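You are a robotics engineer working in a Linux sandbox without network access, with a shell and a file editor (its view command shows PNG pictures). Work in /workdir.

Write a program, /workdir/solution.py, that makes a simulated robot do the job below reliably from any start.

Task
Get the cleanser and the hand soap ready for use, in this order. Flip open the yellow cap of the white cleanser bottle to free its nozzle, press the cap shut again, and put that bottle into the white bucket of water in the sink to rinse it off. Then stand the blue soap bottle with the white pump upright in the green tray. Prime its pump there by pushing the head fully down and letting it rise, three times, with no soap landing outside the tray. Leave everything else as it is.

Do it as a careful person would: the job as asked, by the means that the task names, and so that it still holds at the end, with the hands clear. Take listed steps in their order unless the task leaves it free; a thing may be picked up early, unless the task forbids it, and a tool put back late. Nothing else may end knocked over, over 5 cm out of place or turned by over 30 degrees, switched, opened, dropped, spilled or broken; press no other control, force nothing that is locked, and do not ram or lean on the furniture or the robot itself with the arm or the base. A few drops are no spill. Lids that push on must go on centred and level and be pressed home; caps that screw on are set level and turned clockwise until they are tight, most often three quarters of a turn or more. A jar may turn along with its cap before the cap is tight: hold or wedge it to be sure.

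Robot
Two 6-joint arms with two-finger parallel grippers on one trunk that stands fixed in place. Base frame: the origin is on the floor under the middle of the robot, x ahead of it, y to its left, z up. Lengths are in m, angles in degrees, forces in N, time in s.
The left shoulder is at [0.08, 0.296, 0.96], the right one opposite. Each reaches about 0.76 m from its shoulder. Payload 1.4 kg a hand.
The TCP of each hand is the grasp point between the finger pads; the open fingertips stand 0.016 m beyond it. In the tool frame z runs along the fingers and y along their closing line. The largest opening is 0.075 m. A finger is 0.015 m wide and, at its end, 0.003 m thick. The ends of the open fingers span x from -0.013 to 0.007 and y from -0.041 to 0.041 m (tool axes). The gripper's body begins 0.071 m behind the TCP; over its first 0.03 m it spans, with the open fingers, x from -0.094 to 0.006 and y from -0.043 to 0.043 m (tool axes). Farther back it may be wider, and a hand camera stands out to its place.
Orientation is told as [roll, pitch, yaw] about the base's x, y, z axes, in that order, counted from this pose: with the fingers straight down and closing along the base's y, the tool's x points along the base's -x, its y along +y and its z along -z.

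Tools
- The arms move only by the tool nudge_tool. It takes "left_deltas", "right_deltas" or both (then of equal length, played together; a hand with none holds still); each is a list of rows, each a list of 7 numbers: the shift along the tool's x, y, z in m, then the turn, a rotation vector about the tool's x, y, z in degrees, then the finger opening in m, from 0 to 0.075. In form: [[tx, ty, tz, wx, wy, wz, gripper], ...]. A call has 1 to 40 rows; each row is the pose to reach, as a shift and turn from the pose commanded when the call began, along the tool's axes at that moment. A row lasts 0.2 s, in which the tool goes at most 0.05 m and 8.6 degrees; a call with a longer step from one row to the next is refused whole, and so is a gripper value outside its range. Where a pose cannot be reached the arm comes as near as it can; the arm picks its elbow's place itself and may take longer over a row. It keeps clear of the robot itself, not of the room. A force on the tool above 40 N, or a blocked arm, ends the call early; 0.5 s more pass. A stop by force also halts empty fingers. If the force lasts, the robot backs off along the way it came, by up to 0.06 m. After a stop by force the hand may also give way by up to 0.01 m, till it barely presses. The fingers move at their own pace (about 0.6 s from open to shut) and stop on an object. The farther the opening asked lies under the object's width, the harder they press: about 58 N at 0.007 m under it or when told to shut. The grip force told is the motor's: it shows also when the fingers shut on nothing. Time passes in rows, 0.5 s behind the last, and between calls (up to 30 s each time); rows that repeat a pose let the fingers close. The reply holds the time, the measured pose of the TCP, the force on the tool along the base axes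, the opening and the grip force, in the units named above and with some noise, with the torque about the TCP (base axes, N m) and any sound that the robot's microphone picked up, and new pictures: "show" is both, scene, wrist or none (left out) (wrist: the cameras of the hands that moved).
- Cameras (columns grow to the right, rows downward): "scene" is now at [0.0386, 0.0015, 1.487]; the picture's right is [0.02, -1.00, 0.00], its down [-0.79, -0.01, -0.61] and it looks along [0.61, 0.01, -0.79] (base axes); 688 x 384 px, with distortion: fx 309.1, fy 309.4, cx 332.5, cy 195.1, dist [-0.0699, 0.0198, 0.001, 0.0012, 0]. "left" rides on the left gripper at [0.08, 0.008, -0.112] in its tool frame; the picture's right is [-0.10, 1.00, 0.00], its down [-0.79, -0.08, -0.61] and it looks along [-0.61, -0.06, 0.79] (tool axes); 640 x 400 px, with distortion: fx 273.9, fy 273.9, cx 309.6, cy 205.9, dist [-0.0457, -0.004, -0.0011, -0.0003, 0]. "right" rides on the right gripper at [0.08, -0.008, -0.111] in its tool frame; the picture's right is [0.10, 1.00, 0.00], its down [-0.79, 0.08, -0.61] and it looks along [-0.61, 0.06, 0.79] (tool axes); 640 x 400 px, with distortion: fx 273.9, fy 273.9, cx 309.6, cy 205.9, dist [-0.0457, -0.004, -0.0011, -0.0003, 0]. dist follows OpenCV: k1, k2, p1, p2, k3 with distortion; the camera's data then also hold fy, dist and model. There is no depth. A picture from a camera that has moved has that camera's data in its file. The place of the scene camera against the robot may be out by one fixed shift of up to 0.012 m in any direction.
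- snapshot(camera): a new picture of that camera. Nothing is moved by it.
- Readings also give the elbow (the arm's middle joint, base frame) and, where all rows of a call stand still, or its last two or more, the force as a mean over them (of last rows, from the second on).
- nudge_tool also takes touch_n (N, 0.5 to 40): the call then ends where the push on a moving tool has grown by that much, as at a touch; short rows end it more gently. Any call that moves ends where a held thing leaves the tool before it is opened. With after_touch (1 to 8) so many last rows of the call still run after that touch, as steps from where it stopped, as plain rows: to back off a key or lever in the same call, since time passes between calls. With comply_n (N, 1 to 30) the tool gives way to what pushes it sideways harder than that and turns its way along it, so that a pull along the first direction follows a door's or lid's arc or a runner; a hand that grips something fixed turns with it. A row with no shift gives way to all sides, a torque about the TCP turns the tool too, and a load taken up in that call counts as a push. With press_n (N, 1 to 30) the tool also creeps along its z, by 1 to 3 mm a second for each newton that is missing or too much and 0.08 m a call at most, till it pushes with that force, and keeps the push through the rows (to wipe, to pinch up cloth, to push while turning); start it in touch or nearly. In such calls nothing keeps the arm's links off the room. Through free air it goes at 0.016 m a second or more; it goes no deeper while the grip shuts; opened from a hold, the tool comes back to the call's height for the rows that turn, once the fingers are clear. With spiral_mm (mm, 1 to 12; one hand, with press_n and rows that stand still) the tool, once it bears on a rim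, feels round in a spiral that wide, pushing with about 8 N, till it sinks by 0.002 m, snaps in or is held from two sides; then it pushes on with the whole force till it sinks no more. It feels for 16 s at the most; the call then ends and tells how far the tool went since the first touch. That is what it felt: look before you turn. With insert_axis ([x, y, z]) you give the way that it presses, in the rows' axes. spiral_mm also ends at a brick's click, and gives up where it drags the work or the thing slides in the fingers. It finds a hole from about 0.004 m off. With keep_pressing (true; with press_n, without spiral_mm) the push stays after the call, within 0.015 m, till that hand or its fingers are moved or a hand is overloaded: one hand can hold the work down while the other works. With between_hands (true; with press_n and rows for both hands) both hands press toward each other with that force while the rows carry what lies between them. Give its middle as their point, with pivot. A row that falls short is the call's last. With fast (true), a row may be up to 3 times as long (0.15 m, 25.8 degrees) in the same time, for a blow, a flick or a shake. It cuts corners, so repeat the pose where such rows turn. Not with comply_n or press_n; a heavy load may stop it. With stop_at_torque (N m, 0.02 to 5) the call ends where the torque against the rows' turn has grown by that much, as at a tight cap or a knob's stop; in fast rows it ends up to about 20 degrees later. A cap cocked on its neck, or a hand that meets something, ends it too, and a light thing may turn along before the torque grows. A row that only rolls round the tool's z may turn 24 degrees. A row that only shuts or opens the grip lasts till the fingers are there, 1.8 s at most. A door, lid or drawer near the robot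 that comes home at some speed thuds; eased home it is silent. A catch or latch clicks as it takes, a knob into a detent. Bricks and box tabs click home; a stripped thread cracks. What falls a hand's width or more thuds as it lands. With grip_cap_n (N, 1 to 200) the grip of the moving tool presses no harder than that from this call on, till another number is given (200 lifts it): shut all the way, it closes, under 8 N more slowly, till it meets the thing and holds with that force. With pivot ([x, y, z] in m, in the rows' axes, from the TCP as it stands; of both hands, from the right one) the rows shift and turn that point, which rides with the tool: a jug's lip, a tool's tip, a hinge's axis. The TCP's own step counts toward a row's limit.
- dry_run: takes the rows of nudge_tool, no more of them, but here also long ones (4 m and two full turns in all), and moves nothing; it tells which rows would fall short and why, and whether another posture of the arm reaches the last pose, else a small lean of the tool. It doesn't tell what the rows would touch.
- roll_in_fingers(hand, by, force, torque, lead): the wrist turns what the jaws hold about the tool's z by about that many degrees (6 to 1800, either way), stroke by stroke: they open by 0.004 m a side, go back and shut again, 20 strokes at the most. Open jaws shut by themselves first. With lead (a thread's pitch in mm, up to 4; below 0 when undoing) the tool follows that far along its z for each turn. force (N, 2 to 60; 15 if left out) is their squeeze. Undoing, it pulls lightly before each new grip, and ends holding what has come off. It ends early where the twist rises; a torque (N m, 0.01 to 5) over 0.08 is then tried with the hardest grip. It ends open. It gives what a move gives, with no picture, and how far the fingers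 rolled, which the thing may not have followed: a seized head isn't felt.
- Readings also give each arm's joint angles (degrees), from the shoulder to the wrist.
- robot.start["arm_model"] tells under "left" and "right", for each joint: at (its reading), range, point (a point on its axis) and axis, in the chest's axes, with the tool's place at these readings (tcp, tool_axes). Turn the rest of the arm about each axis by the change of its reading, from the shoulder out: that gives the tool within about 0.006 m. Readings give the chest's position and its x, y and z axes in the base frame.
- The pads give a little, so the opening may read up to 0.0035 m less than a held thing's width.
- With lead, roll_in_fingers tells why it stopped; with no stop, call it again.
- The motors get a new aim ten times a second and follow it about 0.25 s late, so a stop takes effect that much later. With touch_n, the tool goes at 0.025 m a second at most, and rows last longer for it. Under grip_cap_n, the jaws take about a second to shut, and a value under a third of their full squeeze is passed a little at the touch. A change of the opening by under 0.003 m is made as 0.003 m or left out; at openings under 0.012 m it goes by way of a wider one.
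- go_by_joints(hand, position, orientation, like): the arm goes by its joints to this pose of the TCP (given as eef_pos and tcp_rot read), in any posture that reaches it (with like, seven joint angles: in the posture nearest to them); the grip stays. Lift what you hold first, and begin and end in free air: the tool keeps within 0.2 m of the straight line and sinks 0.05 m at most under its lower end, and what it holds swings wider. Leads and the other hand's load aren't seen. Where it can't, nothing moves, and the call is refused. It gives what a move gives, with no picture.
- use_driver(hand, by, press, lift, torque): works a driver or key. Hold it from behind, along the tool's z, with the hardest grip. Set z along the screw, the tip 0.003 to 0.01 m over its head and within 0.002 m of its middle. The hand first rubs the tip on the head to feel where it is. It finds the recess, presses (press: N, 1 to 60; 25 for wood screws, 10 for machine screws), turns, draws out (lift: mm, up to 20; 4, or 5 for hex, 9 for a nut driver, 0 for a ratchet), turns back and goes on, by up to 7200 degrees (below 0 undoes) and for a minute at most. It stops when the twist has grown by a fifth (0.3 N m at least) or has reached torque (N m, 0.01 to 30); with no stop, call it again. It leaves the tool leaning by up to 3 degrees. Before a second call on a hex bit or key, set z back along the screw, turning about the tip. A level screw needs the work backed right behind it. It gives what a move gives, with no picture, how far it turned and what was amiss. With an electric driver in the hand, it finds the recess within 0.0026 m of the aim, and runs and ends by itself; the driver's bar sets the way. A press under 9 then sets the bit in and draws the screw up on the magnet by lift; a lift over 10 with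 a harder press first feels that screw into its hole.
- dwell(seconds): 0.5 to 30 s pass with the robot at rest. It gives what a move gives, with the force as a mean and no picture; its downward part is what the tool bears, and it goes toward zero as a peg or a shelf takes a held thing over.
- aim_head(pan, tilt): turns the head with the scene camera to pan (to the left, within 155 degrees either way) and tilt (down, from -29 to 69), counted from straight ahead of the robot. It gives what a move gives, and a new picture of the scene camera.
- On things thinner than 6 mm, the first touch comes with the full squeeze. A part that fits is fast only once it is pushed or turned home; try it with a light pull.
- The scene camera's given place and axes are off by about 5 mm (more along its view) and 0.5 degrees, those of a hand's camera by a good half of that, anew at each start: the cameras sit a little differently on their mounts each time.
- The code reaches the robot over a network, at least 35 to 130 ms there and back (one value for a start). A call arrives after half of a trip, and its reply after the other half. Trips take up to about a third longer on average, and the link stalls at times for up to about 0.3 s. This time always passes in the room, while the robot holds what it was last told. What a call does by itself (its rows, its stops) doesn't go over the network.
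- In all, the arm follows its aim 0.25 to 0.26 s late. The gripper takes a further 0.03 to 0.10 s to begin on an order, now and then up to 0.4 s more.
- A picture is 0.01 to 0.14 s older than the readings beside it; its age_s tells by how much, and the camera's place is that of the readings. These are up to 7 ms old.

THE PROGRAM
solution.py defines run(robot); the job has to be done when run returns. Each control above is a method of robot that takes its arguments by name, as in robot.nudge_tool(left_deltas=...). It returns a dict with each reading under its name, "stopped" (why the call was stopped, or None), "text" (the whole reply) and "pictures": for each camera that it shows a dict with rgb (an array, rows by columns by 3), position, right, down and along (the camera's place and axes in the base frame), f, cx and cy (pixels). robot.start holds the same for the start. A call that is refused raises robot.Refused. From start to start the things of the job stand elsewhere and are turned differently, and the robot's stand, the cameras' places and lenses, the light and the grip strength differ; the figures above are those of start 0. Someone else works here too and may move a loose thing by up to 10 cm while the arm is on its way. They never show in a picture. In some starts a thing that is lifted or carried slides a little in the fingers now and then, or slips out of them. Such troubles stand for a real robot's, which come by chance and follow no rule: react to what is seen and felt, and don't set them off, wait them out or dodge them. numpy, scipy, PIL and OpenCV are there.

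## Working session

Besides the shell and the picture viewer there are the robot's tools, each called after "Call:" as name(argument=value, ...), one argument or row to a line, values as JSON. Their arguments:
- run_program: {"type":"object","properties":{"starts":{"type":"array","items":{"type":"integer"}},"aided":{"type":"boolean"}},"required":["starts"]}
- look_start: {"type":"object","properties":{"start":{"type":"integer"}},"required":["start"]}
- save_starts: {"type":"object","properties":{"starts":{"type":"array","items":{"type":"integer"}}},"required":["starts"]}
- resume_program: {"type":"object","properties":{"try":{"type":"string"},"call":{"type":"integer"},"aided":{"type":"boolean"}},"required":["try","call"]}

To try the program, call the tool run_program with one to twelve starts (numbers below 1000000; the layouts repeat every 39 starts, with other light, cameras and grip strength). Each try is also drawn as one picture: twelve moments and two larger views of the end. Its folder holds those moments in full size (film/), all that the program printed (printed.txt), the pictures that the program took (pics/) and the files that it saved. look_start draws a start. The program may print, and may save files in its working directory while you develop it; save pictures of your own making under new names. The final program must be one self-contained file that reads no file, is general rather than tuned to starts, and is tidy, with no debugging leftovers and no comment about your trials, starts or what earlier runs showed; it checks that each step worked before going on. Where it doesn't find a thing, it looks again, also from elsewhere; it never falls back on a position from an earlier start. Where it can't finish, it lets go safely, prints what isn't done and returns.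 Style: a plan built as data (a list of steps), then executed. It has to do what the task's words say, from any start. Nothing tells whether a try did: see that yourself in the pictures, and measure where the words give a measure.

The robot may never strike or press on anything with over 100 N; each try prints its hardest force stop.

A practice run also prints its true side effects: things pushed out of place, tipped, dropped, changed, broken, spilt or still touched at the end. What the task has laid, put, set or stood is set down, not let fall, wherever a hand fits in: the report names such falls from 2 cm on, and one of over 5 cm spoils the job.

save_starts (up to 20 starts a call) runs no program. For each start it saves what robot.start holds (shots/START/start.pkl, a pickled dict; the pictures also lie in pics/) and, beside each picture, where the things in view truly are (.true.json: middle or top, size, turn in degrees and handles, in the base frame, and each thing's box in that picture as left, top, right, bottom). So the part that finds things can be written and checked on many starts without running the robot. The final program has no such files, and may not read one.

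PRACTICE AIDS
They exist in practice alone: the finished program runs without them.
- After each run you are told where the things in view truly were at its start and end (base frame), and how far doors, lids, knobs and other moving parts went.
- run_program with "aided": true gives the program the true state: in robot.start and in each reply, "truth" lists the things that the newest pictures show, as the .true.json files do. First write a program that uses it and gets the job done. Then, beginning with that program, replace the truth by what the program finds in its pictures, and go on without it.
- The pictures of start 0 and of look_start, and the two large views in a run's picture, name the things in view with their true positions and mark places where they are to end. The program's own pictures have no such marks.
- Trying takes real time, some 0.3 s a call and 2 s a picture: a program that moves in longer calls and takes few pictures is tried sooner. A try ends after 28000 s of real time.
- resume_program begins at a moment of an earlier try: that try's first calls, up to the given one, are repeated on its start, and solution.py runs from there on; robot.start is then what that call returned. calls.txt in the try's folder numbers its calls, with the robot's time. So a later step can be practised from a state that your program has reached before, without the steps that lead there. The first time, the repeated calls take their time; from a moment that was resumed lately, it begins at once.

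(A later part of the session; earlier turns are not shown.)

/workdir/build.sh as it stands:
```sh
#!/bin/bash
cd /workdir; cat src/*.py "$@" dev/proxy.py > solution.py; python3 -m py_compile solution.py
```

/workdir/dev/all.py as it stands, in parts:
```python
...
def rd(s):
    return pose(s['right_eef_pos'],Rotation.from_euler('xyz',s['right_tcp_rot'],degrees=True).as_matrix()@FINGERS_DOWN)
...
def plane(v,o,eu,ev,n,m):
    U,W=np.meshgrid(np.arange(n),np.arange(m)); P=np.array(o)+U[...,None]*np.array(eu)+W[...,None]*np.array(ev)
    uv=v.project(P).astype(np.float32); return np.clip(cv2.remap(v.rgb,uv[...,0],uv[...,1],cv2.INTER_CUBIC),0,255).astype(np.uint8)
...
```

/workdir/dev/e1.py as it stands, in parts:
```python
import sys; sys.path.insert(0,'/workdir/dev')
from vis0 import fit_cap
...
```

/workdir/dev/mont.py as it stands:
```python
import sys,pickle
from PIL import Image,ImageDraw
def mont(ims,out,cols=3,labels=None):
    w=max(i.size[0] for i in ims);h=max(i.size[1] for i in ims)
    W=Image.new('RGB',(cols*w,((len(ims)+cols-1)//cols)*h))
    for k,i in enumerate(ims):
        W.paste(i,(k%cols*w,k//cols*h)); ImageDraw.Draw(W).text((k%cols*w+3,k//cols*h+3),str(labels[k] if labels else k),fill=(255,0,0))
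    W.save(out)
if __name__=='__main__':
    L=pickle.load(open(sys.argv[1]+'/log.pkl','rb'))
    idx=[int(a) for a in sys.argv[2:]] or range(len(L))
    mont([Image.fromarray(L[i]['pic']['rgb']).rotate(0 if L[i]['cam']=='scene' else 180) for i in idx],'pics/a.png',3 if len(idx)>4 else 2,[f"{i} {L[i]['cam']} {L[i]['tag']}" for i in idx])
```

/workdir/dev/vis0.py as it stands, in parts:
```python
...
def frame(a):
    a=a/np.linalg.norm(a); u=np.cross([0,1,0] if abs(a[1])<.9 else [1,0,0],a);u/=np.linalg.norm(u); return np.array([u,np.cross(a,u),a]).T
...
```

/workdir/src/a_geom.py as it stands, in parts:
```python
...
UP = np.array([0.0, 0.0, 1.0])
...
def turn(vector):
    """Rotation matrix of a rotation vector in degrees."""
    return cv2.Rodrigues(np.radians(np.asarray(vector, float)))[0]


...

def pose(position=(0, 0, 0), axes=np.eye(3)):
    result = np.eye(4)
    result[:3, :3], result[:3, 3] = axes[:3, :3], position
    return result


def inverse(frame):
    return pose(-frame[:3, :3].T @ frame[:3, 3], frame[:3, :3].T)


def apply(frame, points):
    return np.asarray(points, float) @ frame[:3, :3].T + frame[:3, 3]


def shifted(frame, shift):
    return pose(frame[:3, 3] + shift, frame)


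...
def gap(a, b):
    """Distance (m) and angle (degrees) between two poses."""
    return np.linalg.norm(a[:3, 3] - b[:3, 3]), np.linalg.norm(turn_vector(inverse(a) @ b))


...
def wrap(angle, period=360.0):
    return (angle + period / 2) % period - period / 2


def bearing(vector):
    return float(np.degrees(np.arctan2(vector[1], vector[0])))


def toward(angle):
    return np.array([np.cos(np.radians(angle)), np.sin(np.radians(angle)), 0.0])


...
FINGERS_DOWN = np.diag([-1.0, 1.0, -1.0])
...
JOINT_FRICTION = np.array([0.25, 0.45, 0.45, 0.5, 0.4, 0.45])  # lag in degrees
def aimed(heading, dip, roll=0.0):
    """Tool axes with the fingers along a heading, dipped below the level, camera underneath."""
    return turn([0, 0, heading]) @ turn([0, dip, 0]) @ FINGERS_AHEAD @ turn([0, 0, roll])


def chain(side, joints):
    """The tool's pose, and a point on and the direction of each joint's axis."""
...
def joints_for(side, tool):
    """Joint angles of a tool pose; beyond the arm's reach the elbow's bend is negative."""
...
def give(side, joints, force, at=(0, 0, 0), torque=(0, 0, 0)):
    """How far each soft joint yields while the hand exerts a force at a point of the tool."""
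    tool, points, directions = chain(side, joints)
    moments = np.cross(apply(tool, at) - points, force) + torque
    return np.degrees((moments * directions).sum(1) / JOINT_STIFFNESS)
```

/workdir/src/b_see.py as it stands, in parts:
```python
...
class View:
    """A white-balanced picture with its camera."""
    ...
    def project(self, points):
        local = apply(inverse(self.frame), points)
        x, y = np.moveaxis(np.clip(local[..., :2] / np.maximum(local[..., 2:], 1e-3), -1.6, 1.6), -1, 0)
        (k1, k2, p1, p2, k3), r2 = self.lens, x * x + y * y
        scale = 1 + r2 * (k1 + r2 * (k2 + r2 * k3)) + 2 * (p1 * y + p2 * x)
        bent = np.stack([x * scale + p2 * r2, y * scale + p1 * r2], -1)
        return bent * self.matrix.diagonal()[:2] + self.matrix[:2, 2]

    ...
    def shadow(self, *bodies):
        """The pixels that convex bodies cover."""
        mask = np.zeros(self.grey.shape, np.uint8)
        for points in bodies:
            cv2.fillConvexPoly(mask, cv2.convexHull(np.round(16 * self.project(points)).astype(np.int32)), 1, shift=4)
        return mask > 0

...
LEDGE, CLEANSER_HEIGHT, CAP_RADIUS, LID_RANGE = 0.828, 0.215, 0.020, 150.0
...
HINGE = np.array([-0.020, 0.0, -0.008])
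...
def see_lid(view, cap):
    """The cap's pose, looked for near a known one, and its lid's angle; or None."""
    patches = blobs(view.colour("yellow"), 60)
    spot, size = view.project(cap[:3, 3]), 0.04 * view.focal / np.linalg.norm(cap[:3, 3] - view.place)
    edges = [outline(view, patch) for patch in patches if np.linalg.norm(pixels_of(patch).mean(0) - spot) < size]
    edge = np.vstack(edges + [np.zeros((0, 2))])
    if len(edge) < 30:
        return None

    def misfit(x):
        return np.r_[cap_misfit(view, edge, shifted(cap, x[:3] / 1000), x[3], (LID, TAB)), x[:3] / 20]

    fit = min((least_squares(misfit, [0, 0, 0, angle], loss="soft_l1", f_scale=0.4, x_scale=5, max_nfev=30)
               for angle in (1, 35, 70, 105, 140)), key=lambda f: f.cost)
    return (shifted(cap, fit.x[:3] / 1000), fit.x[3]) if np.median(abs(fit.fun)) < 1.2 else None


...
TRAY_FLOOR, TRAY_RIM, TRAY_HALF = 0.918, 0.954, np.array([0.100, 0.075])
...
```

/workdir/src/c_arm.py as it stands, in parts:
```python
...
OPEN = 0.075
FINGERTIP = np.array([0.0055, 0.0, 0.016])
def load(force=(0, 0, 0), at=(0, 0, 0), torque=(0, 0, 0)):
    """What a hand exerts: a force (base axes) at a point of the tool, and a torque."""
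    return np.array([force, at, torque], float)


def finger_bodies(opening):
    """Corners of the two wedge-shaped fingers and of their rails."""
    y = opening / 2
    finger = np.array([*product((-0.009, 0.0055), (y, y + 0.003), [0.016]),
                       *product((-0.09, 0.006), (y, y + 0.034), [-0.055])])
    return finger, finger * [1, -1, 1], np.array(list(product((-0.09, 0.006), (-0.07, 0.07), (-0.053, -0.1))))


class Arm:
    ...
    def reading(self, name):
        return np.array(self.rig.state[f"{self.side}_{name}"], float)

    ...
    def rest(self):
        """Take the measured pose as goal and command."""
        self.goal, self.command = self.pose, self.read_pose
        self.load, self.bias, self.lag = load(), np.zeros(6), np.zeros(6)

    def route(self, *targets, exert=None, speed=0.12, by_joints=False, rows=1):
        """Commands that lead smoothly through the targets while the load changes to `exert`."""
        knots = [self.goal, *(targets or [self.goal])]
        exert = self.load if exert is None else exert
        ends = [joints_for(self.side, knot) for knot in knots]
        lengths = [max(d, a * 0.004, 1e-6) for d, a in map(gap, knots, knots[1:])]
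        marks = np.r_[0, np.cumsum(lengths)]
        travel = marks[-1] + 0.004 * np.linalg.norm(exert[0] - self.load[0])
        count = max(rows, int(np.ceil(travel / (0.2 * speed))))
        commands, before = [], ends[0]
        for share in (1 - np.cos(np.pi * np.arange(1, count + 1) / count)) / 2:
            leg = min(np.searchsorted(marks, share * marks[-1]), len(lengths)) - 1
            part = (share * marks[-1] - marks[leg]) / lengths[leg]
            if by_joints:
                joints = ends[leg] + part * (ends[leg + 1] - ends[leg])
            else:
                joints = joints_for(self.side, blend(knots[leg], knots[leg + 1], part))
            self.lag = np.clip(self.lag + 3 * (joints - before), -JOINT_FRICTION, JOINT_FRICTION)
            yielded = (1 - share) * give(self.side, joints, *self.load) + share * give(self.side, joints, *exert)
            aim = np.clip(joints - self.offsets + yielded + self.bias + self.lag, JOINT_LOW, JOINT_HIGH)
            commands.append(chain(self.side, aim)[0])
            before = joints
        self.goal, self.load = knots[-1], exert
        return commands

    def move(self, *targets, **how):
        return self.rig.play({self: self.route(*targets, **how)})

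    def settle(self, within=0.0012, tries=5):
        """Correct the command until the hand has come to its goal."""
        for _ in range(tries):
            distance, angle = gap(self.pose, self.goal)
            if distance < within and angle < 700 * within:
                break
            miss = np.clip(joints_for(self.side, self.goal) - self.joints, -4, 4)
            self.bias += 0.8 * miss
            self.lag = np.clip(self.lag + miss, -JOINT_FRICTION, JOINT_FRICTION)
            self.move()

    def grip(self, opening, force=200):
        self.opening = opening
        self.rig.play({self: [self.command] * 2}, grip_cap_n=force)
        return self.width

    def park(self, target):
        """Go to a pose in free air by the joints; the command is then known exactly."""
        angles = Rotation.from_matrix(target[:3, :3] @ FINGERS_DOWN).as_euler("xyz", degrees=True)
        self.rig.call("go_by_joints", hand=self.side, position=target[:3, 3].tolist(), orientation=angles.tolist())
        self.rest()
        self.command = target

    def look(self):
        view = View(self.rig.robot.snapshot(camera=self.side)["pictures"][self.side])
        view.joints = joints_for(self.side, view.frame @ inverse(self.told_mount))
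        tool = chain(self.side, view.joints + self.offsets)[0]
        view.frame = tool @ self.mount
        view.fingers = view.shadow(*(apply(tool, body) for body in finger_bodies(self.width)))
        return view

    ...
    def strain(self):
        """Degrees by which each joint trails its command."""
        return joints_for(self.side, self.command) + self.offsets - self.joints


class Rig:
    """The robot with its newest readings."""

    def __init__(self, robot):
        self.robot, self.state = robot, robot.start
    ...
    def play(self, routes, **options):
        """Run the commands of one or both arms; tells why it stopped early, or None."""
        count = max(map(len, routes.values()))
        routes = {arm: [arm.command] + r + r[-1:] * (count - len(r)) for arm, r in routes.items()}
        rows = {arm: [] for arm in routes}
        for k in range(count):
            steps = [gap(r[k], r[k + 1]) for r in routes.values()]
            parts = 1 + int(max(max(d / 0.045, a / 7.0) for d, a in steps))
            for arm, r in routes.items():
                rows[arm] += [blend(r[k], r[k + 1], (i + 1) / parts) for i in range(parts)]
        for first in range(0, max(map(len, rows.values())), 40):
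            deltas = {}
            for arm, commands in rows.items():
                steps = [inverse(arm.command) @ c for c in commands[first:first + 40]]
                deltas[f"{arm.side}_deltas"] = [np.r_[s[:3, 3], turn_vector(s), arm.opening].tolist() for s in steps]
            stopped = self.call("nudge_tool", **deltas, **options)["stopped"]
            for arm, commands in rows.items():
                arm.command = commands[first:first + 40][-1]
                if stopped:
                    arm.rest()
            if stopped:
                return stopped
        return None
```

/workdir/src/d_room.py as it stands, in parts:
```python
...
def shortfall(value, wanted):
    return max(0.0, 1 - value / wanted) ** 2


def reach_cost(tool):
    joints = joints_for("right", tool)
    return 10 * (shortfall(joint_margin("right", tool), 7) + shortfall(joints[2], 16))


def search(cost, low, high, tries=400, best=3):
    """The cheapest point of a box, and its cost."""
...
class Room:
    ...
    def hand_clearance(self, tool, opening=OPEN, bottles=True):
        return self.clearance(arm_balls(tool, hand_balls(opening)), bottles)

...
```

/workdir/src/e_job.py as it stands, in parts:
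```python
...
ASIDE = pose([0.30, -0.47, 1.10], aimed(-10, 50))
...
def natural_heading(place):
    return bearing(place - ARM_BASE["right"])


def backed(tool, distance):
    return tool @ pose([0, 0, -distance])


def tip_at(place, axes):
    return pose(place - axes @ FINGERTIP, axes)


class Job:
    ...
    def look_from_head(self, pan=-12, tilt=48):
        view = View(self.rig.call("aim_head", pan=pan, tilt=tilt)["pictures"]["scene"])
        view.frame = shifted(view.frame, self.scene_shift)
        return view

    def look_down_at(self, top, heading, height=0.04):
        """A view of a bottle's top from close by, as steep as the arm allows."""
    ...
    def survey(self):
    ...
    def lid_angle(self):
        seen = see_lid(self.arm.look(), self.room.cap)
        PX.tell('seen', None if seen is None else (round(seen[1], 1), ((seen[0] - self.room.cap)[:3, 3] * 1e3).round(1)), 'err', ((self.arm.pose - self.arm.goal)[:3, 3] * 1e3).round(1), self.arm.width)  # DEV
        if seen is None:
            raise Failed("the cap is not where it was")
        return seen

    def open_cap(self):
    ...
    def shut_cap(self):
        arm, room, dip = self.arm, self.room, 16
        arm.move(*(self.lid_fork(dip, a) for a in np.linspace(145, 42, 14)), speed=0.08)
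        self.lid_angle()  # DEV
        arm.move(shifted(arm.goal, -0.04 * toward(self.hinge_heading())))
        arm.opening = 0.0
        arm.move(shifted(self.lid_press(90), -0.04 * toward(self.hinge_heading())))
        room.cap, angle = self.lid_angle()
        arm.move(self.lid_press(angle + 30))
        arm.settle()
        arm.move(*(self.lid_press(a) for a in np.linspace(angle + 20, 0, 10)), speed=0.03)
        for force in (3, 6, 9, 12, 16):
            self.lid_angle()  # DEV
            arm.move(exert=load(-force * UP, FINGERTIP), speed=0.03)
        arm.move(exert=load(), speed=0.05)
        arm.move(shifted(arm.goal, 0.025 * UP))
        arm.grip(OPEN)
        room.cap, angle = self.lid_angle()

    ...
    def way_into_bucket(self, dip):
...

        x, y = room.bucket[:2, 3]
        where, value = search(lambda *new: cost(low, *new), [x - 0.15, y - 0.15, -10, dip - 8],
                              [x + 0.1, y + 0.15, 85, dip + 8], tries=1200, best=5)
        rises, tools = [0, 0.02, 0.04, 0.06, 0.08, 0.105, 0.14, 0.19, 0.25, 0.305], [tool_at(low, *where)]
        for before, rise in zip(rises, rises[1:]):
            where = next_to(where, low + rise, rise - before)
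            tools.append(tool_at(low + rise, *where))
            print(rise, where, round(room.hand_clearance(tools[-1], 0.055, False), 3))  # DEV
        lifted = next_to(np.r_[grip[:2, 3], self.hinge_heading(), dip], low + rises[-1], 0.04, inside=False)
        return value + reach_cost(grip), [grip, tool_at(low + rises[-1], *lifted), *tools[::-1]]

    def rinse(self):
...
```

View /workdir/pics/a.png

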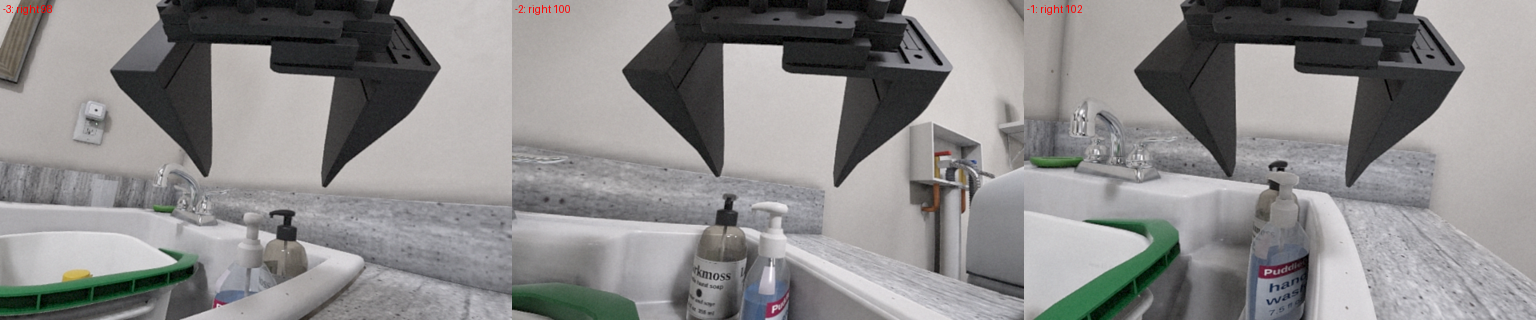

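```bash
cd /workdir && cat > dev/s1.py <<'E'
import sys; sys.path.insert(0,'dev')
from all import *
def views_of(run,idx):
    d=sorted(_g.glob(f'/workdir/runs/{run}'))[-1]
    L=pickle.load(open(d+'/log.pkl','rb')); off,mount,told,D,sh=pickle.load(open(d+'/cal.pkl','rb'))
    V=[]
    for i in idx:
        v=View(L[i]['pic'])
        if L[i]['cam']=='scene': v.frame=shifted(v.frame,sh)
        else:
            v.joints=joints_for('right',v.frame@inverse(told)); T=chain('right',v.joints+off)[0]; v.frame=T@mount; v.tool=T
            v.fingers=v.shadow(*(apply(T,b) for b in finger_bodies(L[i]['state']['right_grip_width'])))
        v.l=L[i]; V.append(v)
    return V,D
E
sed -i '1,2d' dev/s1.py; cat dev/s1.py >> dev/all.py; rm dev/s1.py
python3 - <<'E'
import sys; sys.path.insert(0,'/workdir/dev')
from all import *
V,D=views_of('012_*',[-3,-2,-1])
c=np.array([.759,-.211,0])+D
ims=[]
for v in V:
    h=bearing(c-v.place); eu=toward(h-90)*0.00025
    im=plane(v,c-eu*200+[0,0,1.0],eu,[0,0,-.00025],400,600)
    im=(255*(im/255.)**.8).astype(np.uint8)
    for z in np.arange(0.86,1,0.01): y=int((1-z)/.00025+.5); im[y,:12]=(255,0,0); cv2.putText(im,'%.2f'%z,(14,y+4),0,.35,(255,0,0))
    im[::8,200]=(255,0,0)
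    ims.append(Image.fromarray(im)); print(v.place,h,np.linalg.norm(v.place-c-[0,0,.97]))
mont(ims,'/workdir/pics/a.png',3)
E
```

```text
[ 0.592 -0.382  1.003] 46.00605111167017 0.23925924227119347
[ 0.549 -0.11   0.992] -26.289764289251202 0.23229915152482006
[ 0.546 -0.251  1.017] 10.406010130741192 0.21918621637362365
```

View /workdir/pics/a.png

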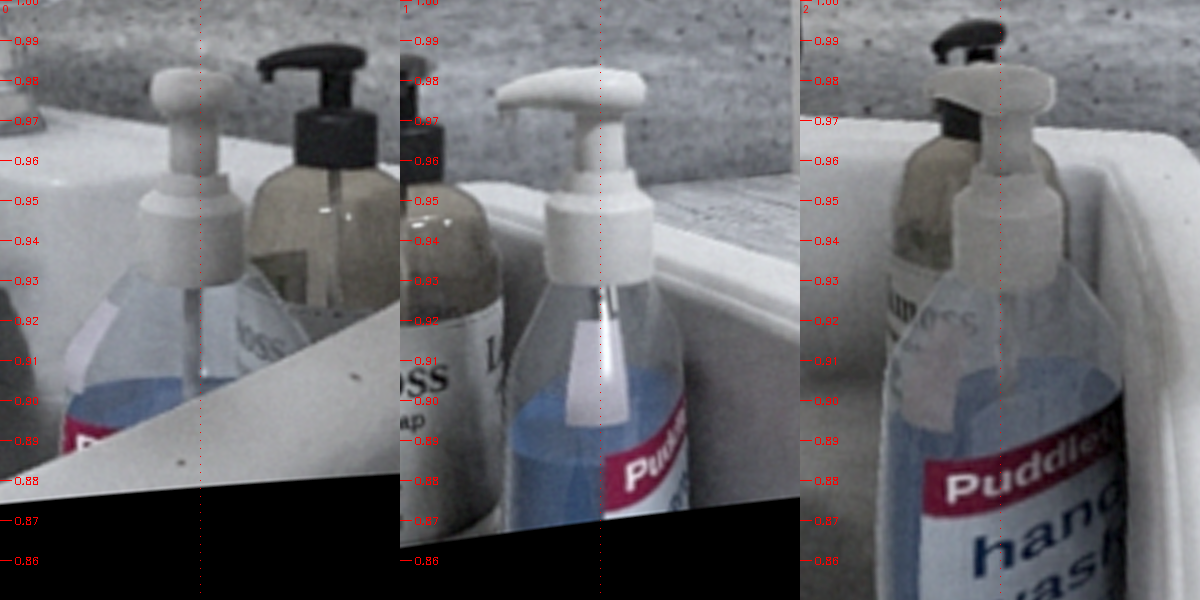

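```bash
cd /workdir && python3 - <<'E'
import sys; sys.path.insert(0,'/workdir/dev')
from all import *
C=pickle.load(open('runs/012_start4/calls.pkl','rb'))
np.set_printoptions(precision=1)
cmd=None
for n,name,kw,s in C:
    if name=='go_by_joints' and kw['hand']=='right':
        cmd=pose(kw['position'],Rotation.from_euler('xyz',kw['orientation'],degrees=True).as_matrix()@FINGERS_DOWN)
    if name=='nudge_tool' and cmd is not None and 'right_deltas' in kw:
        r=kw['right_deltas'][-1]; cmd=cmd@pose(r[:3],turn(r[3:6]))
        if n>56: print(n,len(kw['right_deltas']),'cmd',joints_for('right',cmd),'cmd-meas',joints_for('right',cmd)-joints_for('right',rd(s)),'dx',(cmd-rd(s))[:3,3]*1e3,'F',np.array(s['right_wrist_force']))
        if s['stopped']: cmd=rd(s)
    if n in(68,82,85,89): print('   ',s['text'][:330].replace('\n',' | '))
E
```

```text
57 1 cmd [ 19.4 -85.5  87.4  23.2 -20.8  10.1] cmd-meas [-0.2  0.3 -0.3 -0.5  0.3  0.2] dx [3.  0.2 1.3] F [-3.7 -0.7 -2.3]
58 5 cmd [ 16.4 -87.9  94.   18.4 -18.2   8.3] cmd-meas [-0.4 -0.7  0.5 -0.2  0.6 -0.4] dx [-1.4 -2.8  1.8] F [3.1 2.9 2.8]
60 3 cmd [ 16.4 -86.8  94.9  21.9 -17.8   8.3] cmd-meas [-0.2  0.6  1.1  3.3  0.3 -0.1] dx [-10.1  -3.5 -23.9] F [-0.1  0.8  2.3]
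62 3 cmd [ 16.4 -85.8  95.9  25.4 -17.4   8.3] cmd-meas [-0.1  1.6  1.8  6.9  0.5 -0.1] dx [-21.8  -6.1 -48.1] F [2.4 1.  7.1]
64 3 cmd [ 16.4 -84.8  96.9  28.8 -17.    8.3] cmd-meas [-0.1  2.6  2.8  9.8  0.8 -0.1] dx [-34.3  -8.4 -70.5] F [-1.8 -0.1  6.1]
66 3 cmd [ 16.4 -83.8  97.8  32.3 -16.6   8.3] cmd-meas [-0.2  3.8  3.4 13.4  1.3 -0.1] dx [-48.1 -12.3 -91.5] F [ 1.4  0.8 11.6]
68 3 cmd [ 16.4 -82.5  99.1  36.9 -16.1   8.3] cmd-meas [-0.2  5.3  4.8 20.2  2.2 -0.1] dx [ -75.6  -17.5 -128.1] F [ 0.  -0.5  1. ]
    time_s: 101.0 | left_eef_pos: [0.2196, 0.3607, 1.07] | left_tcp_rot: [0.3, -19.8, 15.0] | left_wrist_force: [-0.7, -0.3, 0.2] | left_torque: [0.0, 0.02, -0.03] | left_grip_width: 0.0751 | left_grasp_force: 0.1 | left_joint angles: [-21.0, -25.7, 0.0, 102.8, 83.1, 88.3, -5.7] | left_elbow: [-0.0278, 0.2661, 1.1981] | right_eef_pos: [0.5316, -0.207
69 1 cmd [ 16.6 -87.8  94.3  16.7 -18.2   8.4] cmd-meas [-0.   0.1 -0.  -1.3  0.  -0. ] dx [3.2 0.9 4.2] F [-0.9 -0.6  0.9]
70 2 cmd [ 16.6 -88.5  88.5  22.9 -18.2   8.4] cmd-meas [ 0.  -0.7 -0.7 -1.9 -0.4 -0. ] dx [ 4.6  0.7 17.7] F [ 0.1 -0.1 -3.4]
71 2 cmd [ 16.6 -88.5  88.5  22.9 -18.2   8.4] cmd-meas [-0.  -0.7 -0.5 -2.1 -0.4  0. ] dx [ 4.5 -0.1 16.3] F [ 0.5 -1.  -0.3]
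73 3 cmd [ 15.3 -80.4  88.3  21.5 -16.3  10. ] cmd-meas [-0.3  0.7 -0.9 -1.7 -0.2  0.6] dx [ 8.5 -0.   6.7] F [-1.  -0.1  2.7]
74 1 cmd [ 15.3 -80.2  87.9  20.6 -17.3  10.1] cmd-meas [-0.1  0.6 -1.2 -2.2 -1.   0.4] dx [10.3 -0.5 11.5] F [-3.3  0.   0.3]
75 1 cmd [ 15.6 -80.3  87.6  20.  -17.8   9.9] cmd-meas [ 0.1  0.3 -1.1 -2.7 -0.4  0.2] dx [10.4  2.6 14. ] F [-5.  -1.7 -2.4]
76 1 cmd [ 15.7 -80.6  87.7  19.5 -16.5   9.6] cmd-meas [ 0.   0.  -0.9 -2.5 -0.1  0. ] dx [ 9.2  2.6 15. ] F [-3.2 -1.6 -2.1]
77 1 cmd [ 15.5 -80.9  87.9  19.6 -16.9   9.6] cmd-meas [ 0.1 -0.1 -0.9 -2.2 -0.6  0. ] dx [ 8.1  1.3 15.7] F [ 0.3 -0.4 -0.8]
78 2 cmd [ 15.5 -80.9  87.9  19.6 -16.9   9.6] cmd-meas [-0.  -0.2 -0.8 -2.3 -0.5  0. ] dx [ 8.   0.6 15.4] F [-0.8 -0.3  0.6]
79 2 cmd [ 15.5 -83.2  85.8  12.7 -17.7   9.6] cmd-meas [ 0.1 -2.4 -2.8 -8.9 -1.2  0.1] dx [22.   3.7 74. ] F [-0.9  0.1 -7.5]
80 16 cmd [ 29.9 -48.1  14.3  40.8  11.7  -5.9] cmd-meas [ 0.3 -1.6 -5.8 -7.3 -0.1 -1.3] dx [ 2.7  4.3 89.2] F [-10.6  -5.9 -12.5]
82 10 cmd [ 28.6 -23.7  14.2  17.9  30.4 -14.2] cmd-meas [ -0.5   1.2 -11.6  -4.6   1.3  -1. ] dx [23.6  9.  94. ] F [-14.5  -8.4  -6.4]
    time_s: 119.5 | left_eef_pos: [0.2196, 0.3607, 1.07] | left_tcp_rot: [0.3, -19.8, 15.0] | left_wrist_force: [0.7, 0.6, -0.1] | left_torque: [0.04, -0.03, -0.05] | left_grip_width: 0.0751 | left_grasp_force: 0.1 | left_joint angles: [-21.0, -25.7, 0.0, 102.8, 83.1, 88.3, -5.7] | left_elbow: [-0.0278, 0.2661, 1.1981] | right_eef_pos: [0.6372, 0.103
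83 1 cmd [ 28.3 -20.5  11.   22.1  30.4 -14.5] cmd-meas [ -0.7   3.  -15.1  -1.2   1.2  -1.1] dx [27.6  8.4 86.3] F [-9.8 -5.1 -4.7]
84 1 cmd [ 28.1 -18.3   7.8  25.3  30.2 -14.7] cmd-meas [ -0.7   3.8 -16.6   0.5   0.9  -0.6] dx [27.6  7.8 81.9] F [-16.9  -7.9  -6.2]
85 1 cmd [ 28.1 -17.2   4.6  27.5  29.8 -13.9] cmd-meas [ -0.7   4.7 -19.2   2.1   0.7  -0. ] dx [27.5  7.1 85.8] F [-6.5 -3.4 -7.2]
    time_s: 121.9 | left_eef_pos: [0.2196, 0.3607, 1.07] | left_tcp_rot: [0.3, -19.8, 15.0] | left_wrist_force: [0.5, 0.1, 1.0] | left_torque: [0.02, -0.01, -0.01] | left_grip_width: 0.0751 | left_grasp_force: 0.1 | left_joint angles: [-21.0, -25.7, 0.0, 102.8, 83.1, 88.3, -5.6] | left_elbow: [-0.0278, 0.2661, 1.1981] | right_eef_pos: [0.6361, 0.0982
86 1 cmd [ 28.  -16.2   1.4  29.2  29.8 -13.4] cmd-meas [ -0.7   5.1 -20.7   2.1   0.8   0.2] dx [26.8  7.7 91.5] F [-12.5  -7.4  -7.6]
87 1 cmd [ 28.1 -15.7   0.   29.5  30.  -13.3] cmd-meas [ -0.6   6.  -22.7   2.8   1.    0.1] dx [26.4  9.5 93.4] F [-16.1  -7.8  -9. ]
89 11 cmd [ 28.7  -4.5   0.   19.2  29.8 -15.1] cmd-meas [ -0.1   9.1 -24.5   4.7   0.2  -0.9] dx [29.3 14.4 63.4] F [-8.8 -5.1 -1.3]
    time_s: 126.5 | left_eef_pos: [0.2196, 0.3607, 1.07] | left_tcp_rot: [0.3, -19.8, 15.0] | left_wrist_force: [0.0, -0.5, -0.2] | left_torque: [0.01, 0.02, 0.0] | left_grip_width: 0.0751 | left_grasp_force: 0.1 | left_joint angles: [-21.0, -25.7, 0.0, 102.8, 83.1, 88.3, -5.7] | left_elbow: [-0.0278, 0.2661, 1.1981] | right_eef_pos: [0.6452, 0.1049,
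91 7 cmd [ 28.7  -1.1   0.5  26.2  28.5 -15.1] cmd-meas [ -0.3  11.7 -23.3  11.8  -0.8  -1.3] dx [14.1 -0.  -3.9] F [6.8 2.3 2.3]
93 2 cmd [ 28.7  -1.1   0.5  26.2  28.5 -15.1] cmd-meas [ -0.2  11.6 -22.9  11.5  -0.8  -1.4] dx [13.2  0.8 -4.7] F [-0.1  0.6  0.3]
94 21 cmd [ 28.9 -38.    0.4  59.3  10.3  -4.8] cmd-meas [-0.2  2.7 -7.9  2.5 -1.   0. ] dx [ 3.8 -3.6 19.3] F [3.9 2.4 1.1]
95 27 cmd [-43.8 -97.7  66.   85.6  20.7 -27.5] cmd-meas [-1.3 -3.2  4.5 -3.   2.5  0.6] dx [-3.8  3.8 -2.4] F [ 2.5 -1.3  2.8]
97 23 cmd [ -7.4 -31.9  10.9  55.8  43.1 -28.1] cmd-meas [ 0.1  2.  -4.6 -0.1  0.8  1. ] dx [ 6.9  2.9 10.8] F [ 2.6 -1.2  2.5]
99 14 cmd [ 21.4 -31.9  10.9  55.8 -43.8  27. ] cmd-meas [ 0.   3.  -9.1  2.8 -0.8  0.1] dx [ 7.2  1.3 23.4] F [-0.2 -0.4 -0.4]
101 8 cmd [  6.5 -29.9   0.7  66.7   0.1  -1. ] cmd-meas [ -0.3   5.8 -15.8   6.9   0.4  -0. ] dx [ 6.8 -1.9 26.6] F [-7.  -0.3 -3.8]
```

```bash
cd /workdir && python3 - <<'E'
import sys; sys.path.insert(0,'/workdir/dev')
from all import *
C=pickle.load(open('runs/012_start4/calls.pkl','rb'))
np.set_printoptions(precision=1)
def go(x,pr=False):
  cmd=None;R=[]
  for n,name,kw,s in C:
    if name=='go_by_joints' and kw['hand']=='right':
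        cmd=pose(kw['position'],Rotation.from_euler('xyz',kw['orientation'],degrees=True).as_matrix()@FINGERS_DOWN)
    if name=='nudge_tool' and cmd is not None and 'right_deltas' in kw:
        r=kw['right_deltas'][-1]; cmd=cmd@pose(r[:3],turn(r[3:6]))
        q=joints_for('right',rd(s)); e=joints_for('right',cmd)-q-(give('right',q,6.8*UP) if 79<=n<=87 else 0)
        if n>68 and n not in(89,91,93): R+=list(e[:1])+[e[1]+e[2]/2,e[2]*.3,e[3]+e[2]/2]+list(e[4:])
        if pr and (n>68 or n<26): print(n,len(kw['right_deltas']),'cmd',joints_for('right',cmd),'cmd-meas',e,'dx',(cmd-rd(s))[:3,3]*1e3)
        if s['stopped']: cmd=rd(s)@pose(x[:3]/1000,turn(x[3:]))
  return R
f=least_squares(go,np.zeros(6)); print(f.x); go(f.x,True)
print([c for c in C if c[0]==68][0][3]['text'][300:])
E
```

```text
[11.5 -0.3 -2.1 -0.2  2.4 -0.8]
5 12 cmd [-21.8 -99.6  75.6  65.5  42.4 -50.4] cmd-meas [ 0.4  0.3 -0.2 -0.7  0.4  0. ] dx [3.4 2.2 1.9]
7 12 cmd [  -4.8 -120.4  100.4   54.5   19.6   20.4] cmd-meas [ 0.1 -0.4  0.6 -0.7 -0.2  0.3] dx [ 0.2  0.2 -0.9]
9 12 cmd [   8.3 -104.5   79.5   74.5    7.6  -35.4] cmd-meas [ 0.4  0.5 -0.7  0.4 -0.6 -0.4] dx [0.9 0.5 0.9]
11 6 cmd [ 35.2 -91.6  71.6  76.5  -8.4   5.5] cmd-meas [ 0.1  0.3 -0.4  0.2 -0.3  0.2] dx [0.7 0.3 0.4]
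13 13 cmd [ 38.3 -77.5  53.5  63.5 -40.4  58.5] cmd-meas [ 0.1  0.4 -0.3 -0.7 -0.5  0.5] dx [3.  2.1 1.4]
15 16 cmd [ 29.8 -49.5  27.5  53.5  -9.6 -20.4] cmd-meas [-0.3  0.2  0.3 -0.5  0.4 -0.6] dx [ 2.4 -0.9 -3.3]
17 6 cmd [ 15.8 -72.5  44.4  58.5   2.4   5.5] cmd-meas [-0.2 -0.8  0.1  0.2  0.3  0.2] dx [-2.9 -2.1  4.8]
19 10 cmd [ -8.5 -72.   54.7  77.8  45.4 -53.2] cmd-meas [-0.2  0.4  0.2  0.7  0.4 -0.5] dx [-1.8 -0.6 -4.9]
21 18 cmd [ 26.4 -72.7  52.7  76.  -36.7  44.5] cmd-meas [ 0.2 -0.3 -0.3  0.1 -0.5  0.4] dx [-0.4  0.6  4.2]
23 8 cmd [ 10.7 -68.7  45.   78.7   0.6  -1.1] cmd-meas [-0.4  0.1  0.3 -0.2  0.5 -0.6] dx [ 0.6 -1.7 -2.3]
25 11 cmd [ 18.4 -99.  112.9   0.9 -19.9  12.1] cmd-meas [ 0.3 -0.5  0.3 -0.2 -0.5  0.5] dx [-1.9  0.8  1.9]
69 1 cmd [ 16.7 -87.8  94.7  19.  -17.8   8.4] cmd-meas [ 0.1  0.   0.3  0.9  0.5 -0. ] dx [-3.1  1.  -5.6]
70 2 cmd [ 16.6 -88.3  88.6  25.2 -17.8   8.3] cmd-meas [ 0.1 -0.5 -0.7  0.3  0.1 -0. ] dx [-0.4  1.2  7.8]
71 2 cmd [ 16.6 -88.3  88.6  25.2 -17.8   8.3] cmd-meas [ 0.  -0.5 -0.4  0.2  0.1  0. ] dx [-0.5  0.4  6.4]
73 3 cmd [ 15.4 -80.4  89.   23.4 -15.9   9.9] cmd-meas [-0.1  0.6 -0.2  0.2  0.2  0.5] dx [ 0.9 -0.  -4. ]
74 1 cmd [ 15.4 -80.3  88.6  22.5 -16.9  10. ] cmd-meas [ 0.   0.5 -0.5 -0.3 -0.6  0.3] dx [ 2.9 -0.4  0.7]
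75 1 cmd [ 15.7 -80.4  88.3  21.9 -17.4   9.8] cmd-meas [ 0.2  0.3 -0.4 -0.8 -0.1  0.1] dx [3.3 2.7 3.1]
76 1 cmd [ 15.8 -80.7  88.3  21.4 -16.1   9.6] cmd-meas [ 0.1 -0.  -0.3 -0.6  0.3 -0.1] dx [2.1 2.8 4.1]
77 1 cmd [ 15.6 -81.   88.5  21.5 -16.5   9.5] cmd-meas [ 0.2 -0.2 -0.3 -0.3 -0.2 -0. ] dx [1.1 1.5 4.8]
78 2 cmd [ 15.6 -81.   88.5  21.5 -16.5   9.5] cmd-meas [ 0.1 -0.2 -0.2 -0.4 -0.1 -0.1] dx [1.  0.8 4.5]
79 2 cmd [ 15.6 -83.1  86.1  14.7 -17.3   9.6] cmd-meas [ 0.2  0.  -0.3  0.3 -0.   0.1] dx [17.6  4.6 62.4]
80 16 cmd [ 30.  -48.6  16.9  41.1  12.2  -5.2] cmd-meas [ 0.4  0.9 -1.2  0.8  0.  -0.6] dx [ 1.1  6.6 74. ]
82 10 cmd [ 28.9 -27.7  24.4  13.7  30.6 -13.4] cmd-meas [-0.1  0.6  0.7 -1.4  0.4 -0.2] dx [13.1  9.9 75.6]
83 1 cmd [ 28.7 -25.4  23.1  16.9  30.6 -13.8] cmd-meas [-0.3  1.4 -0.9  0.7  0.2 -0.4] dx [15.9  9.  67.9]
84 1 cmd [ 28.5 -24.1  21.9  19.1  30.5 -13.9] cmd-meas [-0.3  1.2 -0.4  1.2 -0.1  0.1] dx [15.3  8.3 63.5]
85 1 cmd [ 28.5 -24.1  20.9  20.1  30.1 -13.2] cmd-meas [-0.3  1.1 -0.8  1.7 -0.3  0.7] dx [15.5  7.6 67.3]
86 1 cmd [ 28.4 -24.4  20.2  20.6  30.1 -12.7] cmd-meas [-0.3  0.3  0.2  0.5 -0.2  0.9] dx [15.1  8.3 73. ]
87 1 cmd [ 28.5 -24.5  20.1  20.3  30.3 -12.6] cmd-meas [-0.2  0.5 -0.4  0.5 -0.   0.8] dx [14.7 10.2 75. ]
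89 11 cmd [ 29.2 -14.4  22.9   8.3  30.  -14.4] cmd-meas [ 0.4 -0.9 -1.6 -6.2  0.4 -0.2] dx [13.1 14.2 44.4]
91 7 cmd [ 29.3 -11.2  23.7  15.1  28.8 -14.4] cmd-meas [ 0.3  1.7 -0.1  0.7 -0.5 -0.6] dx [ -5.   -1.1 -22. ]
93 2 cmd [ 29.3 -11.2  23.7  15.1  28.8 -14.4] cmd-meas [ 0.4  1.6  0.3  0.4 -0.5 -0.6] dx [ -5.9  -0.3 -22.8]
94 21 cmd [ 29.  -42.4  11.   55.4  10.9  -4.3] cmd-meas [-0.1 -1.8  2.7 -1.4 -0.4  0.5] dx [-1.  -2.1  4.1]
95 27 cmd [-42.8 -95.6  62.5  88.7  18.6 -28.4] cmd-meas [-0.3 -1.   1.   0.1  0.5 -0.3] dx [-4.   2.9 -0.1]
97 23 cmd [ -7.3 -33.4  15.7  55.8  42.9 -29.3] cmd-meas [ 0.3  0.5  0.2 -0.1  0.6 -0.3] dx [ 0.2  4.2 -5.4]
99 14 cmd [ 21.7 -35.1  19.3  53.3 -43.3  27.3] cmd-meas [ 0.3 -0.2 -0.7  0.3 -0.4  0.3] dx [-0.6  2.5  6.7]
101 8 cmd [  6.7 -35.5  14.   61.4   0.2  -1.4] cmd-meas [-0.2  0.2 -2.5  1.6  0.5 -0.4] dx [-0.6 -0.7 10.2]
right_eef_pos: [0.5316, -0.2076, 1.0623]
right_tcp_rot: [1.7, -67.9, -5.0]
right_wrist_force: [0.0, -0.5, 1.0]
right_torque: [0.01, -0.12, -0.07]
right_grip_width: 0.0
right_grasp_force: 42.7
right_joint angles: [16.6, 2.2, 0.0, 108.1, 3.0, 108.2, 8.4]
right_elbow: [0.0889, -0.291, 1.224]
right joints allow a turn about the tool's z of: [110.0, -130.0]
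chest position: [0.0, 0.0001, 0.96]
chest axes: [[1.0, 0.0, 0.0], [0.0, 1.0, 0.0], [0.0, 0.0, 1.0]]
head pan, tilt: [-12.0, 48.0]
stops so far: 1
stopped in row 3 (right hand): the arm was blocked (hand on something outside); the commanded pose is now the measured one
```

```bash
cd /workdir && python3 - <<'E'
import re
p='src/c_arm.py'; s=open(p).read()
s=s.replace('''            self.lag = np.clip(self.lag + 3 * (joints - before), -JOINT_FRICTION, JOINT_FRICTION)
''','''            self.lag = np.clip(self.lag + 3 * (joints - before), -JOINT_FRICTION, JOINT_FRICTION)
            self.bias *= np.exp(-abs(joints - before).max() / 30)
''')
a=s.index('    def settle('); b=s.index('    def grip(')
s=s[:a]+'''    def settle(self, within=0.0015, tries=4):
        """Correct the command until the hand has come to its goal."""
        for _ in range(tries):
            if gap(self.pose, self.goal)[0] < within:
                break
            miss = np.clip(joints_for(self.side, self.goal) - self.joints, -1, 1)
            self.bias += 0.7 * miss
            self.lag[(miss * self.lag < 0) & (abs(miss) > 0.15)] = 0
            self.move(rows=2)

'''+s[b:]
s=s.replace('''orientation=angles.tolist())''','''orientation=angles.tolist(), **posture)''').replace('def park(self, target):','def park(self, target, **posture):')
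s=s.replace('''        return joints_for(self.side, self.command) + self.offsets - self.joints
''','''        return joints_for(self.side, self.command) + self.offsets - self.joints

    def bears(self):
        """The upward force that the hand exerts, from how far the joints give."""
        per_newton = give(self.side, self.joints, UP, self.load[1])
        return per_newton @ self.strain() / (per_newton @ per_newton)
''')
s=s.replace('''                    arm.rest()
            if stopped:''','''                    arm.park(arm.read_pose, like=arm.reading("joint angles").tolist())
            if stopped:''')
open(p,'w').write(s)
p='src/b_see.py'; s=open(p).read()
s=s.replace('spot, size = view.project(cap[:3, 3]), 0.04 *','spot, size = view.project(apply(cap, HINGE)), 0.042 *')
open(p,'w').write(s)
p='src/e_job.py'; s=open(p).read()
s=s.replace('''        for force in (3, 6, 9, 12, 16):
            self.lid_angle()  # DEV
            arm.move(exert=load(-force * UP, FINGERTIP), speed=0.03)
''','''        arm.move(exert=load(-5 * UP, FINGERTIP), speed=0.03)
        self.lid_angle()  # DEV
''')
s=s.replace('''            print(rise, where, round(room.hand_clearance(tools[-1], 0.055, False), 3))  # DEV
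''','')
open(p,'w').write(s)
E
cat > dev/e5.py <<'E'

def ps(j,*x):
    b=PX.T['hand soap bottle']; a=j.arm
    print('  S',PX.n,b['centre'],b['yaw'],b['tilt'],'pump',PX.T['hand soap pump']['now'],'err',((a.pose-a.goal)[:3,3]*1e3).round(1),'F %.1f'%a.bears(),a.width,*x)
def true_pump():
    b=PX.T['hand soap bottle']; return pose(np.array(PX.T['hand soap pump']['handles'][0])+PX.D,turn([0,0,b['yaw']+195]))
def main(robot):
    j=Job(robot); j.survey(); j.open_cap(); j.shut_cap(); j.rinse()
    arm,room=j.arm,j.room
    room.pump=true_pump(); s=room.pump[:3,3]; room.sink_side=(room.sink_side+s[1]-.044)/2
    for off in (35,0,-35): j.look_down_at(s,natural_heading(s)+off)
    def grip(h,d): return tip_at(s-0.048*UP+0.009*toward(h),aimed(h,d))
    def cost(h,d):
        g=grip(h,d); return reach_cost(g)+shortfall(room.hand_clearance(g,OPEN,False),.02)+shortfall(room.hand_clearance(backed(g,.05),OPEN,False),.02)+.05*((d-15)/15)**2+.05*(h/30)**2
    (h,d),v=search(cost,[-45,0],[45,40],200); g=grip(h,d); print('soap grip',h,d,v,room.hand_clearance(g,OPEN,False),'nozzle rel',wrap(bearing(room.pump[:3,0])-h))
    j.go(backed(g,.06)); arm.look(); arm.move(g,speed=.06); arm.settle(); arm.look(); ps(j)
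    arm.grip(0); arm.look(); ps(j)
    arm.move(exert=load(2*UP))
    up=shifted(g,.15*UP-.06*toward(h))
    arm.move(shifted(g,.02*UP-.005*toward(h)),up); arm.look(); ps(j)
    t=np.array(PX.T['peg tray']['centre'])+PX.D; h2=natural_heading(t); rel=inverse(room.pump)@g
    P=pose([t[0],t[1],s[2]+TRAY_FLOOR-LEDGE],turn([0,0,h2-h])@room.pump[:3,:3]); P=P@pose([-.02,0,0]); put=P@rel
    arm.move(shifted(put,.06*UP)); arm.settle(.002); j.look_from_head(); arm.look(); ps(j)
    arm.move(put,speed=.05); arm.look(); ps(j)
    arm.move(exert=load(-.5*UP),speed=.02); arm.look(); ps(j)
    arm.grip(OPEN); arm.look(); ps(j); arm.move(backed(put,.06))
    room.pump=true_pump(); s=room.pump[:3,3]; print('placed err',(s-P[:3,3])*1e3)
    for off in (30,-35): j.look_down_at(s,natural_heading(s)+off)
    for dip in (40,25,10):
        T=tip_at(s+.002*toward(h2),aimed(h2,dip)); print('dip',dip,joints_for('right',T).round())
        if dip==40: j.go(shifted(T,.03*UP)); arm.grip(0)
        else: arm.move(shifted(T,.02*UP))
        arm.move(shifted(T,.004*UP),speed=.04); arm.settle(); arm.look(); ps(j)
        arm.move(T,speed=.02)
        for f in (2,4,6,8,10,13,16):
            if arm.move(shifted(T,-PX.T['hand soap pump']['now']*UP),exert=load(-f*UP,FINGERTIP),speed=.02): break
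            arm.look(); ps(j,f,'z',round((arm.pose-T)[2,3]*1e3,1))
            if PX.T['hand soap pump']['now']>.0088 or PX.T['hand soap bottle']['tilt']>2: break
        arm.move(T,exert=load(),speed=.04); arm.move(shifted(T,.02*UP),speed=.04); arm.look(); ps(j)
    arm.move(shifted(T,.05*UP)); arm.opening=OPEN; j.go(ASIDE); j.look_from_head()
E
./build.sh dev/e5.py
```

```text
(no output)
```

Call:
run_program(
  starts=[9],
  aided=true,
)

```text
start 9: the program ran to its end; ended at 228 s after 165 calls; force stops 0; side effects: hand soap tipped; hand soap pump was pressed out of turn; picture: runs/013_start9/film.png
truly, at the start (base frame, m): cream cleanser flip lid middle [0.525, -0.254, 1.038], turned to -0.0 degrees (shut 0.0, open 150.0); cream cleanser middle [0.525, -0.254, 0.931], turned -14.0 degrees; bucket middle [0.653, 0.029, 0.751], turned -84.0 degrees; hand soap bottle middle [0.753, -0.259, 0.894], turned -79.0 degrees; hand soap pump middle [0.751, -0.256, 0.976], slid to -0.0 (shut 0.0, open 0.009); peg tray middle [0.462, -0.424, 0.934], turned 174.0 degrees; bucket handle middle [0.667, -0.106, 0.886], turned to -0.0 degrees (shut 0.0, open 164.0); tall plastic cup middle [0.665, -0.182, 0.695], turned -90.0 degrees; measuring cup middle [0.727, 0.362, 0.957], turned -63.0 degrees
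truly, at the end (base frame, m): cream cleanser flip lid middle [0.628, 0.073, 0.836], turned to -0.0 degrees (shut 0.0, open 150.0); cream cleanser middle [0.628, 0.073, 0.729], turned 74.0 degrees; bucket middle [0.647, 0.023, 0.751], turned -87.0 degrees; hand soap bottle middle [0.41, -0.397, 0.947], turned -60.0 degrees; hand soap pump middle [0.372, -0.326, 0.958], slid to -0.0 (shut 0.0, open 0.009); peg tray middle [0.462, -0.414, 0.934], turned 173.0 degrees; soil level dial middle [0.581, -0.604, 1.024], turned to 76.0 degrees (shut 0.0, open 114.0); wash temperature dial middle [0.581, -0.712, 1.024], turned to 76.0 degrees (shut 0.0, open 114.0); washer lid middle [0.267, -0.861, 0.911], turned to -0.0 degrees (shut 0.0, open 103.0)
truly, parts that move: cream cleanser flip lid turns from 0 (shut) to 150 (open) degrees: -0 at the start, -0 to 140.8 on the way, -0 at the end; hand soap pump slides from 0 (shut) to 9 (open) mm: -0 at the start, -0 to 9 on the way, -0 at the end; bucket handle turns from 0 (shut) to 164 (open) degrees: -0 at the start, -0 to -0 on the way, -0 at the end; soil level dial turns from 0 (shut) to 114 (open) degrees: 76 at the start, 76 to 76 on the way, 76 at the end; wash temperature dial turns from 0 (shut) to 114 (open) degrees: 76 at the start, 76 to 76 on the way, 76 at the end; washer lid turns from 0 (shut) to 103 (open) degrees: -0 at the start, -0 to -0 on the way, -0 at the end; swivel spout turns from -35 (shut) to 60 (open) degrees: 35.5 at the start, 35.5 to 35.5 on the way, 35.5 at the end; castile soap pump slides from 0 (shut) to 9 (open) mm: -0 at the start, -0 to -0 on the way, -0 at the end
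[-0.1 -0.5  0.7  0.1  0.3 -0. ] 0.0745
soap grip -1.836162986866988 21.099368942967125 0.18487774884966077 0.011599501044227585 nozzle rel 117.83616298686701
  S 90 [0.753, -0.259, 0.894] -79.0 0 pump -0.0 err [-0.1 -0.7  0.9] F -0.1 0.0745
  S 92 [0.747, -0.248, 0.896] -75.0 13 pump -0.0 err [-1.  -1.3 -0.9] F 0.2 0.0283
  S 95 [0.688, -0.248, 1.034] -76.0 13 pump -0.0 err [  1.2   0.3 -10.5] F 2.5 0.0283
  S 101 [0.462, -0.434, 1.045] -91.0 13 pump -0.0 err [0.1 0.1 1.5] F 2.3 0.0283
  S 103 [0.463, -0.434, 0.987] -91.0 13 pump -0.0 err [ 1.2 -0.7  2.4] F 2.2 0.0283
  S 105 [0.464, -0.434, 0.986] -91.0 12 pump -0.0 err [ 1.  -0.8  0.9] F -0.3 0.0283
  S 107 [0.462, -0.422, 0.985] -89.0 3 pump -0.0 err [ 1.4 -0.5 -0. ] F -0.3 0.075
placed err [-12.6691  27.6606  -0.    ]
dip 40 [-16. -96.  83.  52.  -1.   1.]
  S 120 [0.453, -0.416, 0.984] -68.0 0 pump -0.0 err [ 0.8 -0.8  1.5] F 0.3 0.0
  S 123 [0.453, -0.416, 0.984] -68.0 0 pump -0.0 err [ 0.4 -1.   0.7] F -1.9 0.0 2 z 0.7
  S 125 [0.453, -0.416, 0.984] -68.0 0 pump 0.0 err [ 0.3 -0.7  0.3] F -3.8 0.0 4 z 0.3
  S 127 [0.453, -0.416, 0.984] -68.0 0 pump 0.0015 err [-0.6  0.6 -2.1] F -5.6 0.0 6 z -2.1
  S 129 [0.453, -0.416, 0.984] -68.0 0 pump 0.0035 err [-1.2  0.1 -3. ] F -7.4 0.0 8 z -4.5
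  S 131 [0.453, -0.416, 0.984] -68.0 0 pump 0.0053 err [-1.2  0.5 -3.8] F -9.2 0.0 10 z -7.3
  S 133 [0.453, -0.416, 0.984] -68.0 0 pump 0.0075 err [-1.   0.9 -5.8] F -12.3 0.0 13 z -11.1
  S 135 [0.452, -0.415, 0.984] -68.0 0 pump 0.009 err [-1.5  1.  -6.4] F -15.3 0.0 16 z -13.9
  S 138 [0.452, -0.416, 0.984] -68.0 0 pump -0.0 err [ 0.4  0.1 -1.5] F -0.4 0.0
dip 25 [ -16. -107.  104.   28.   -1.    0.]
  S 141 [0.452, -0.416, 0.984] -68.0 0 pump -0.0 err [-0.8 -0.6  0.6] F 0.7 0.0
  S 144 [0.452, -0.416, 0.984] -68.0 0 pump -0.0 err [ 0.1 -0.6  1. ] F -2.1 0.0 2 z 1.0
  S 146 [0.452, -0.415, 0.984] -68.0 0 pump 0.0004 err [-0.8 -1.3 -0.1] F -3.9 0.0 4 z -0.1
  S 148 [0.452, -0.415, 0.984] -68.0 0 pump 0.0021 err [-1.8 -1.2 -2. ] F -5.8 0.0 6 z -2.4
  S 150 [0.407, -0.387, 0.951] -70.0 76 pump -0.0 err [-29.3   6.  -58. ] F -0.9 0.0 8 z -60.1
  S 153 [0.41, -0.397, 0.947] -60.0 80 pump -0.0 err [-0.2 -0.5 -1.1] F -0.5 0.0
dip 10 [ -16. -114.  122.    3.   -1.    0.]
  S 156 [0.41, -0.397, 0.947] -60.0 80 pump -0.0 err [-1.1 -0.1 -0.5] F 0.3 0.0
  S 159 [0.41, -0.397, 0.947] -60.0 80 pump -0.0 err [ -3.5   1.  -18.2] F -0.2 0.0 2 z -18.2
  S 162 [0.41, -0.397, 0.947] -60.0 80 pump -0.0 err [-0.9  1.1 -1.8] F -0.2 0.0
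```

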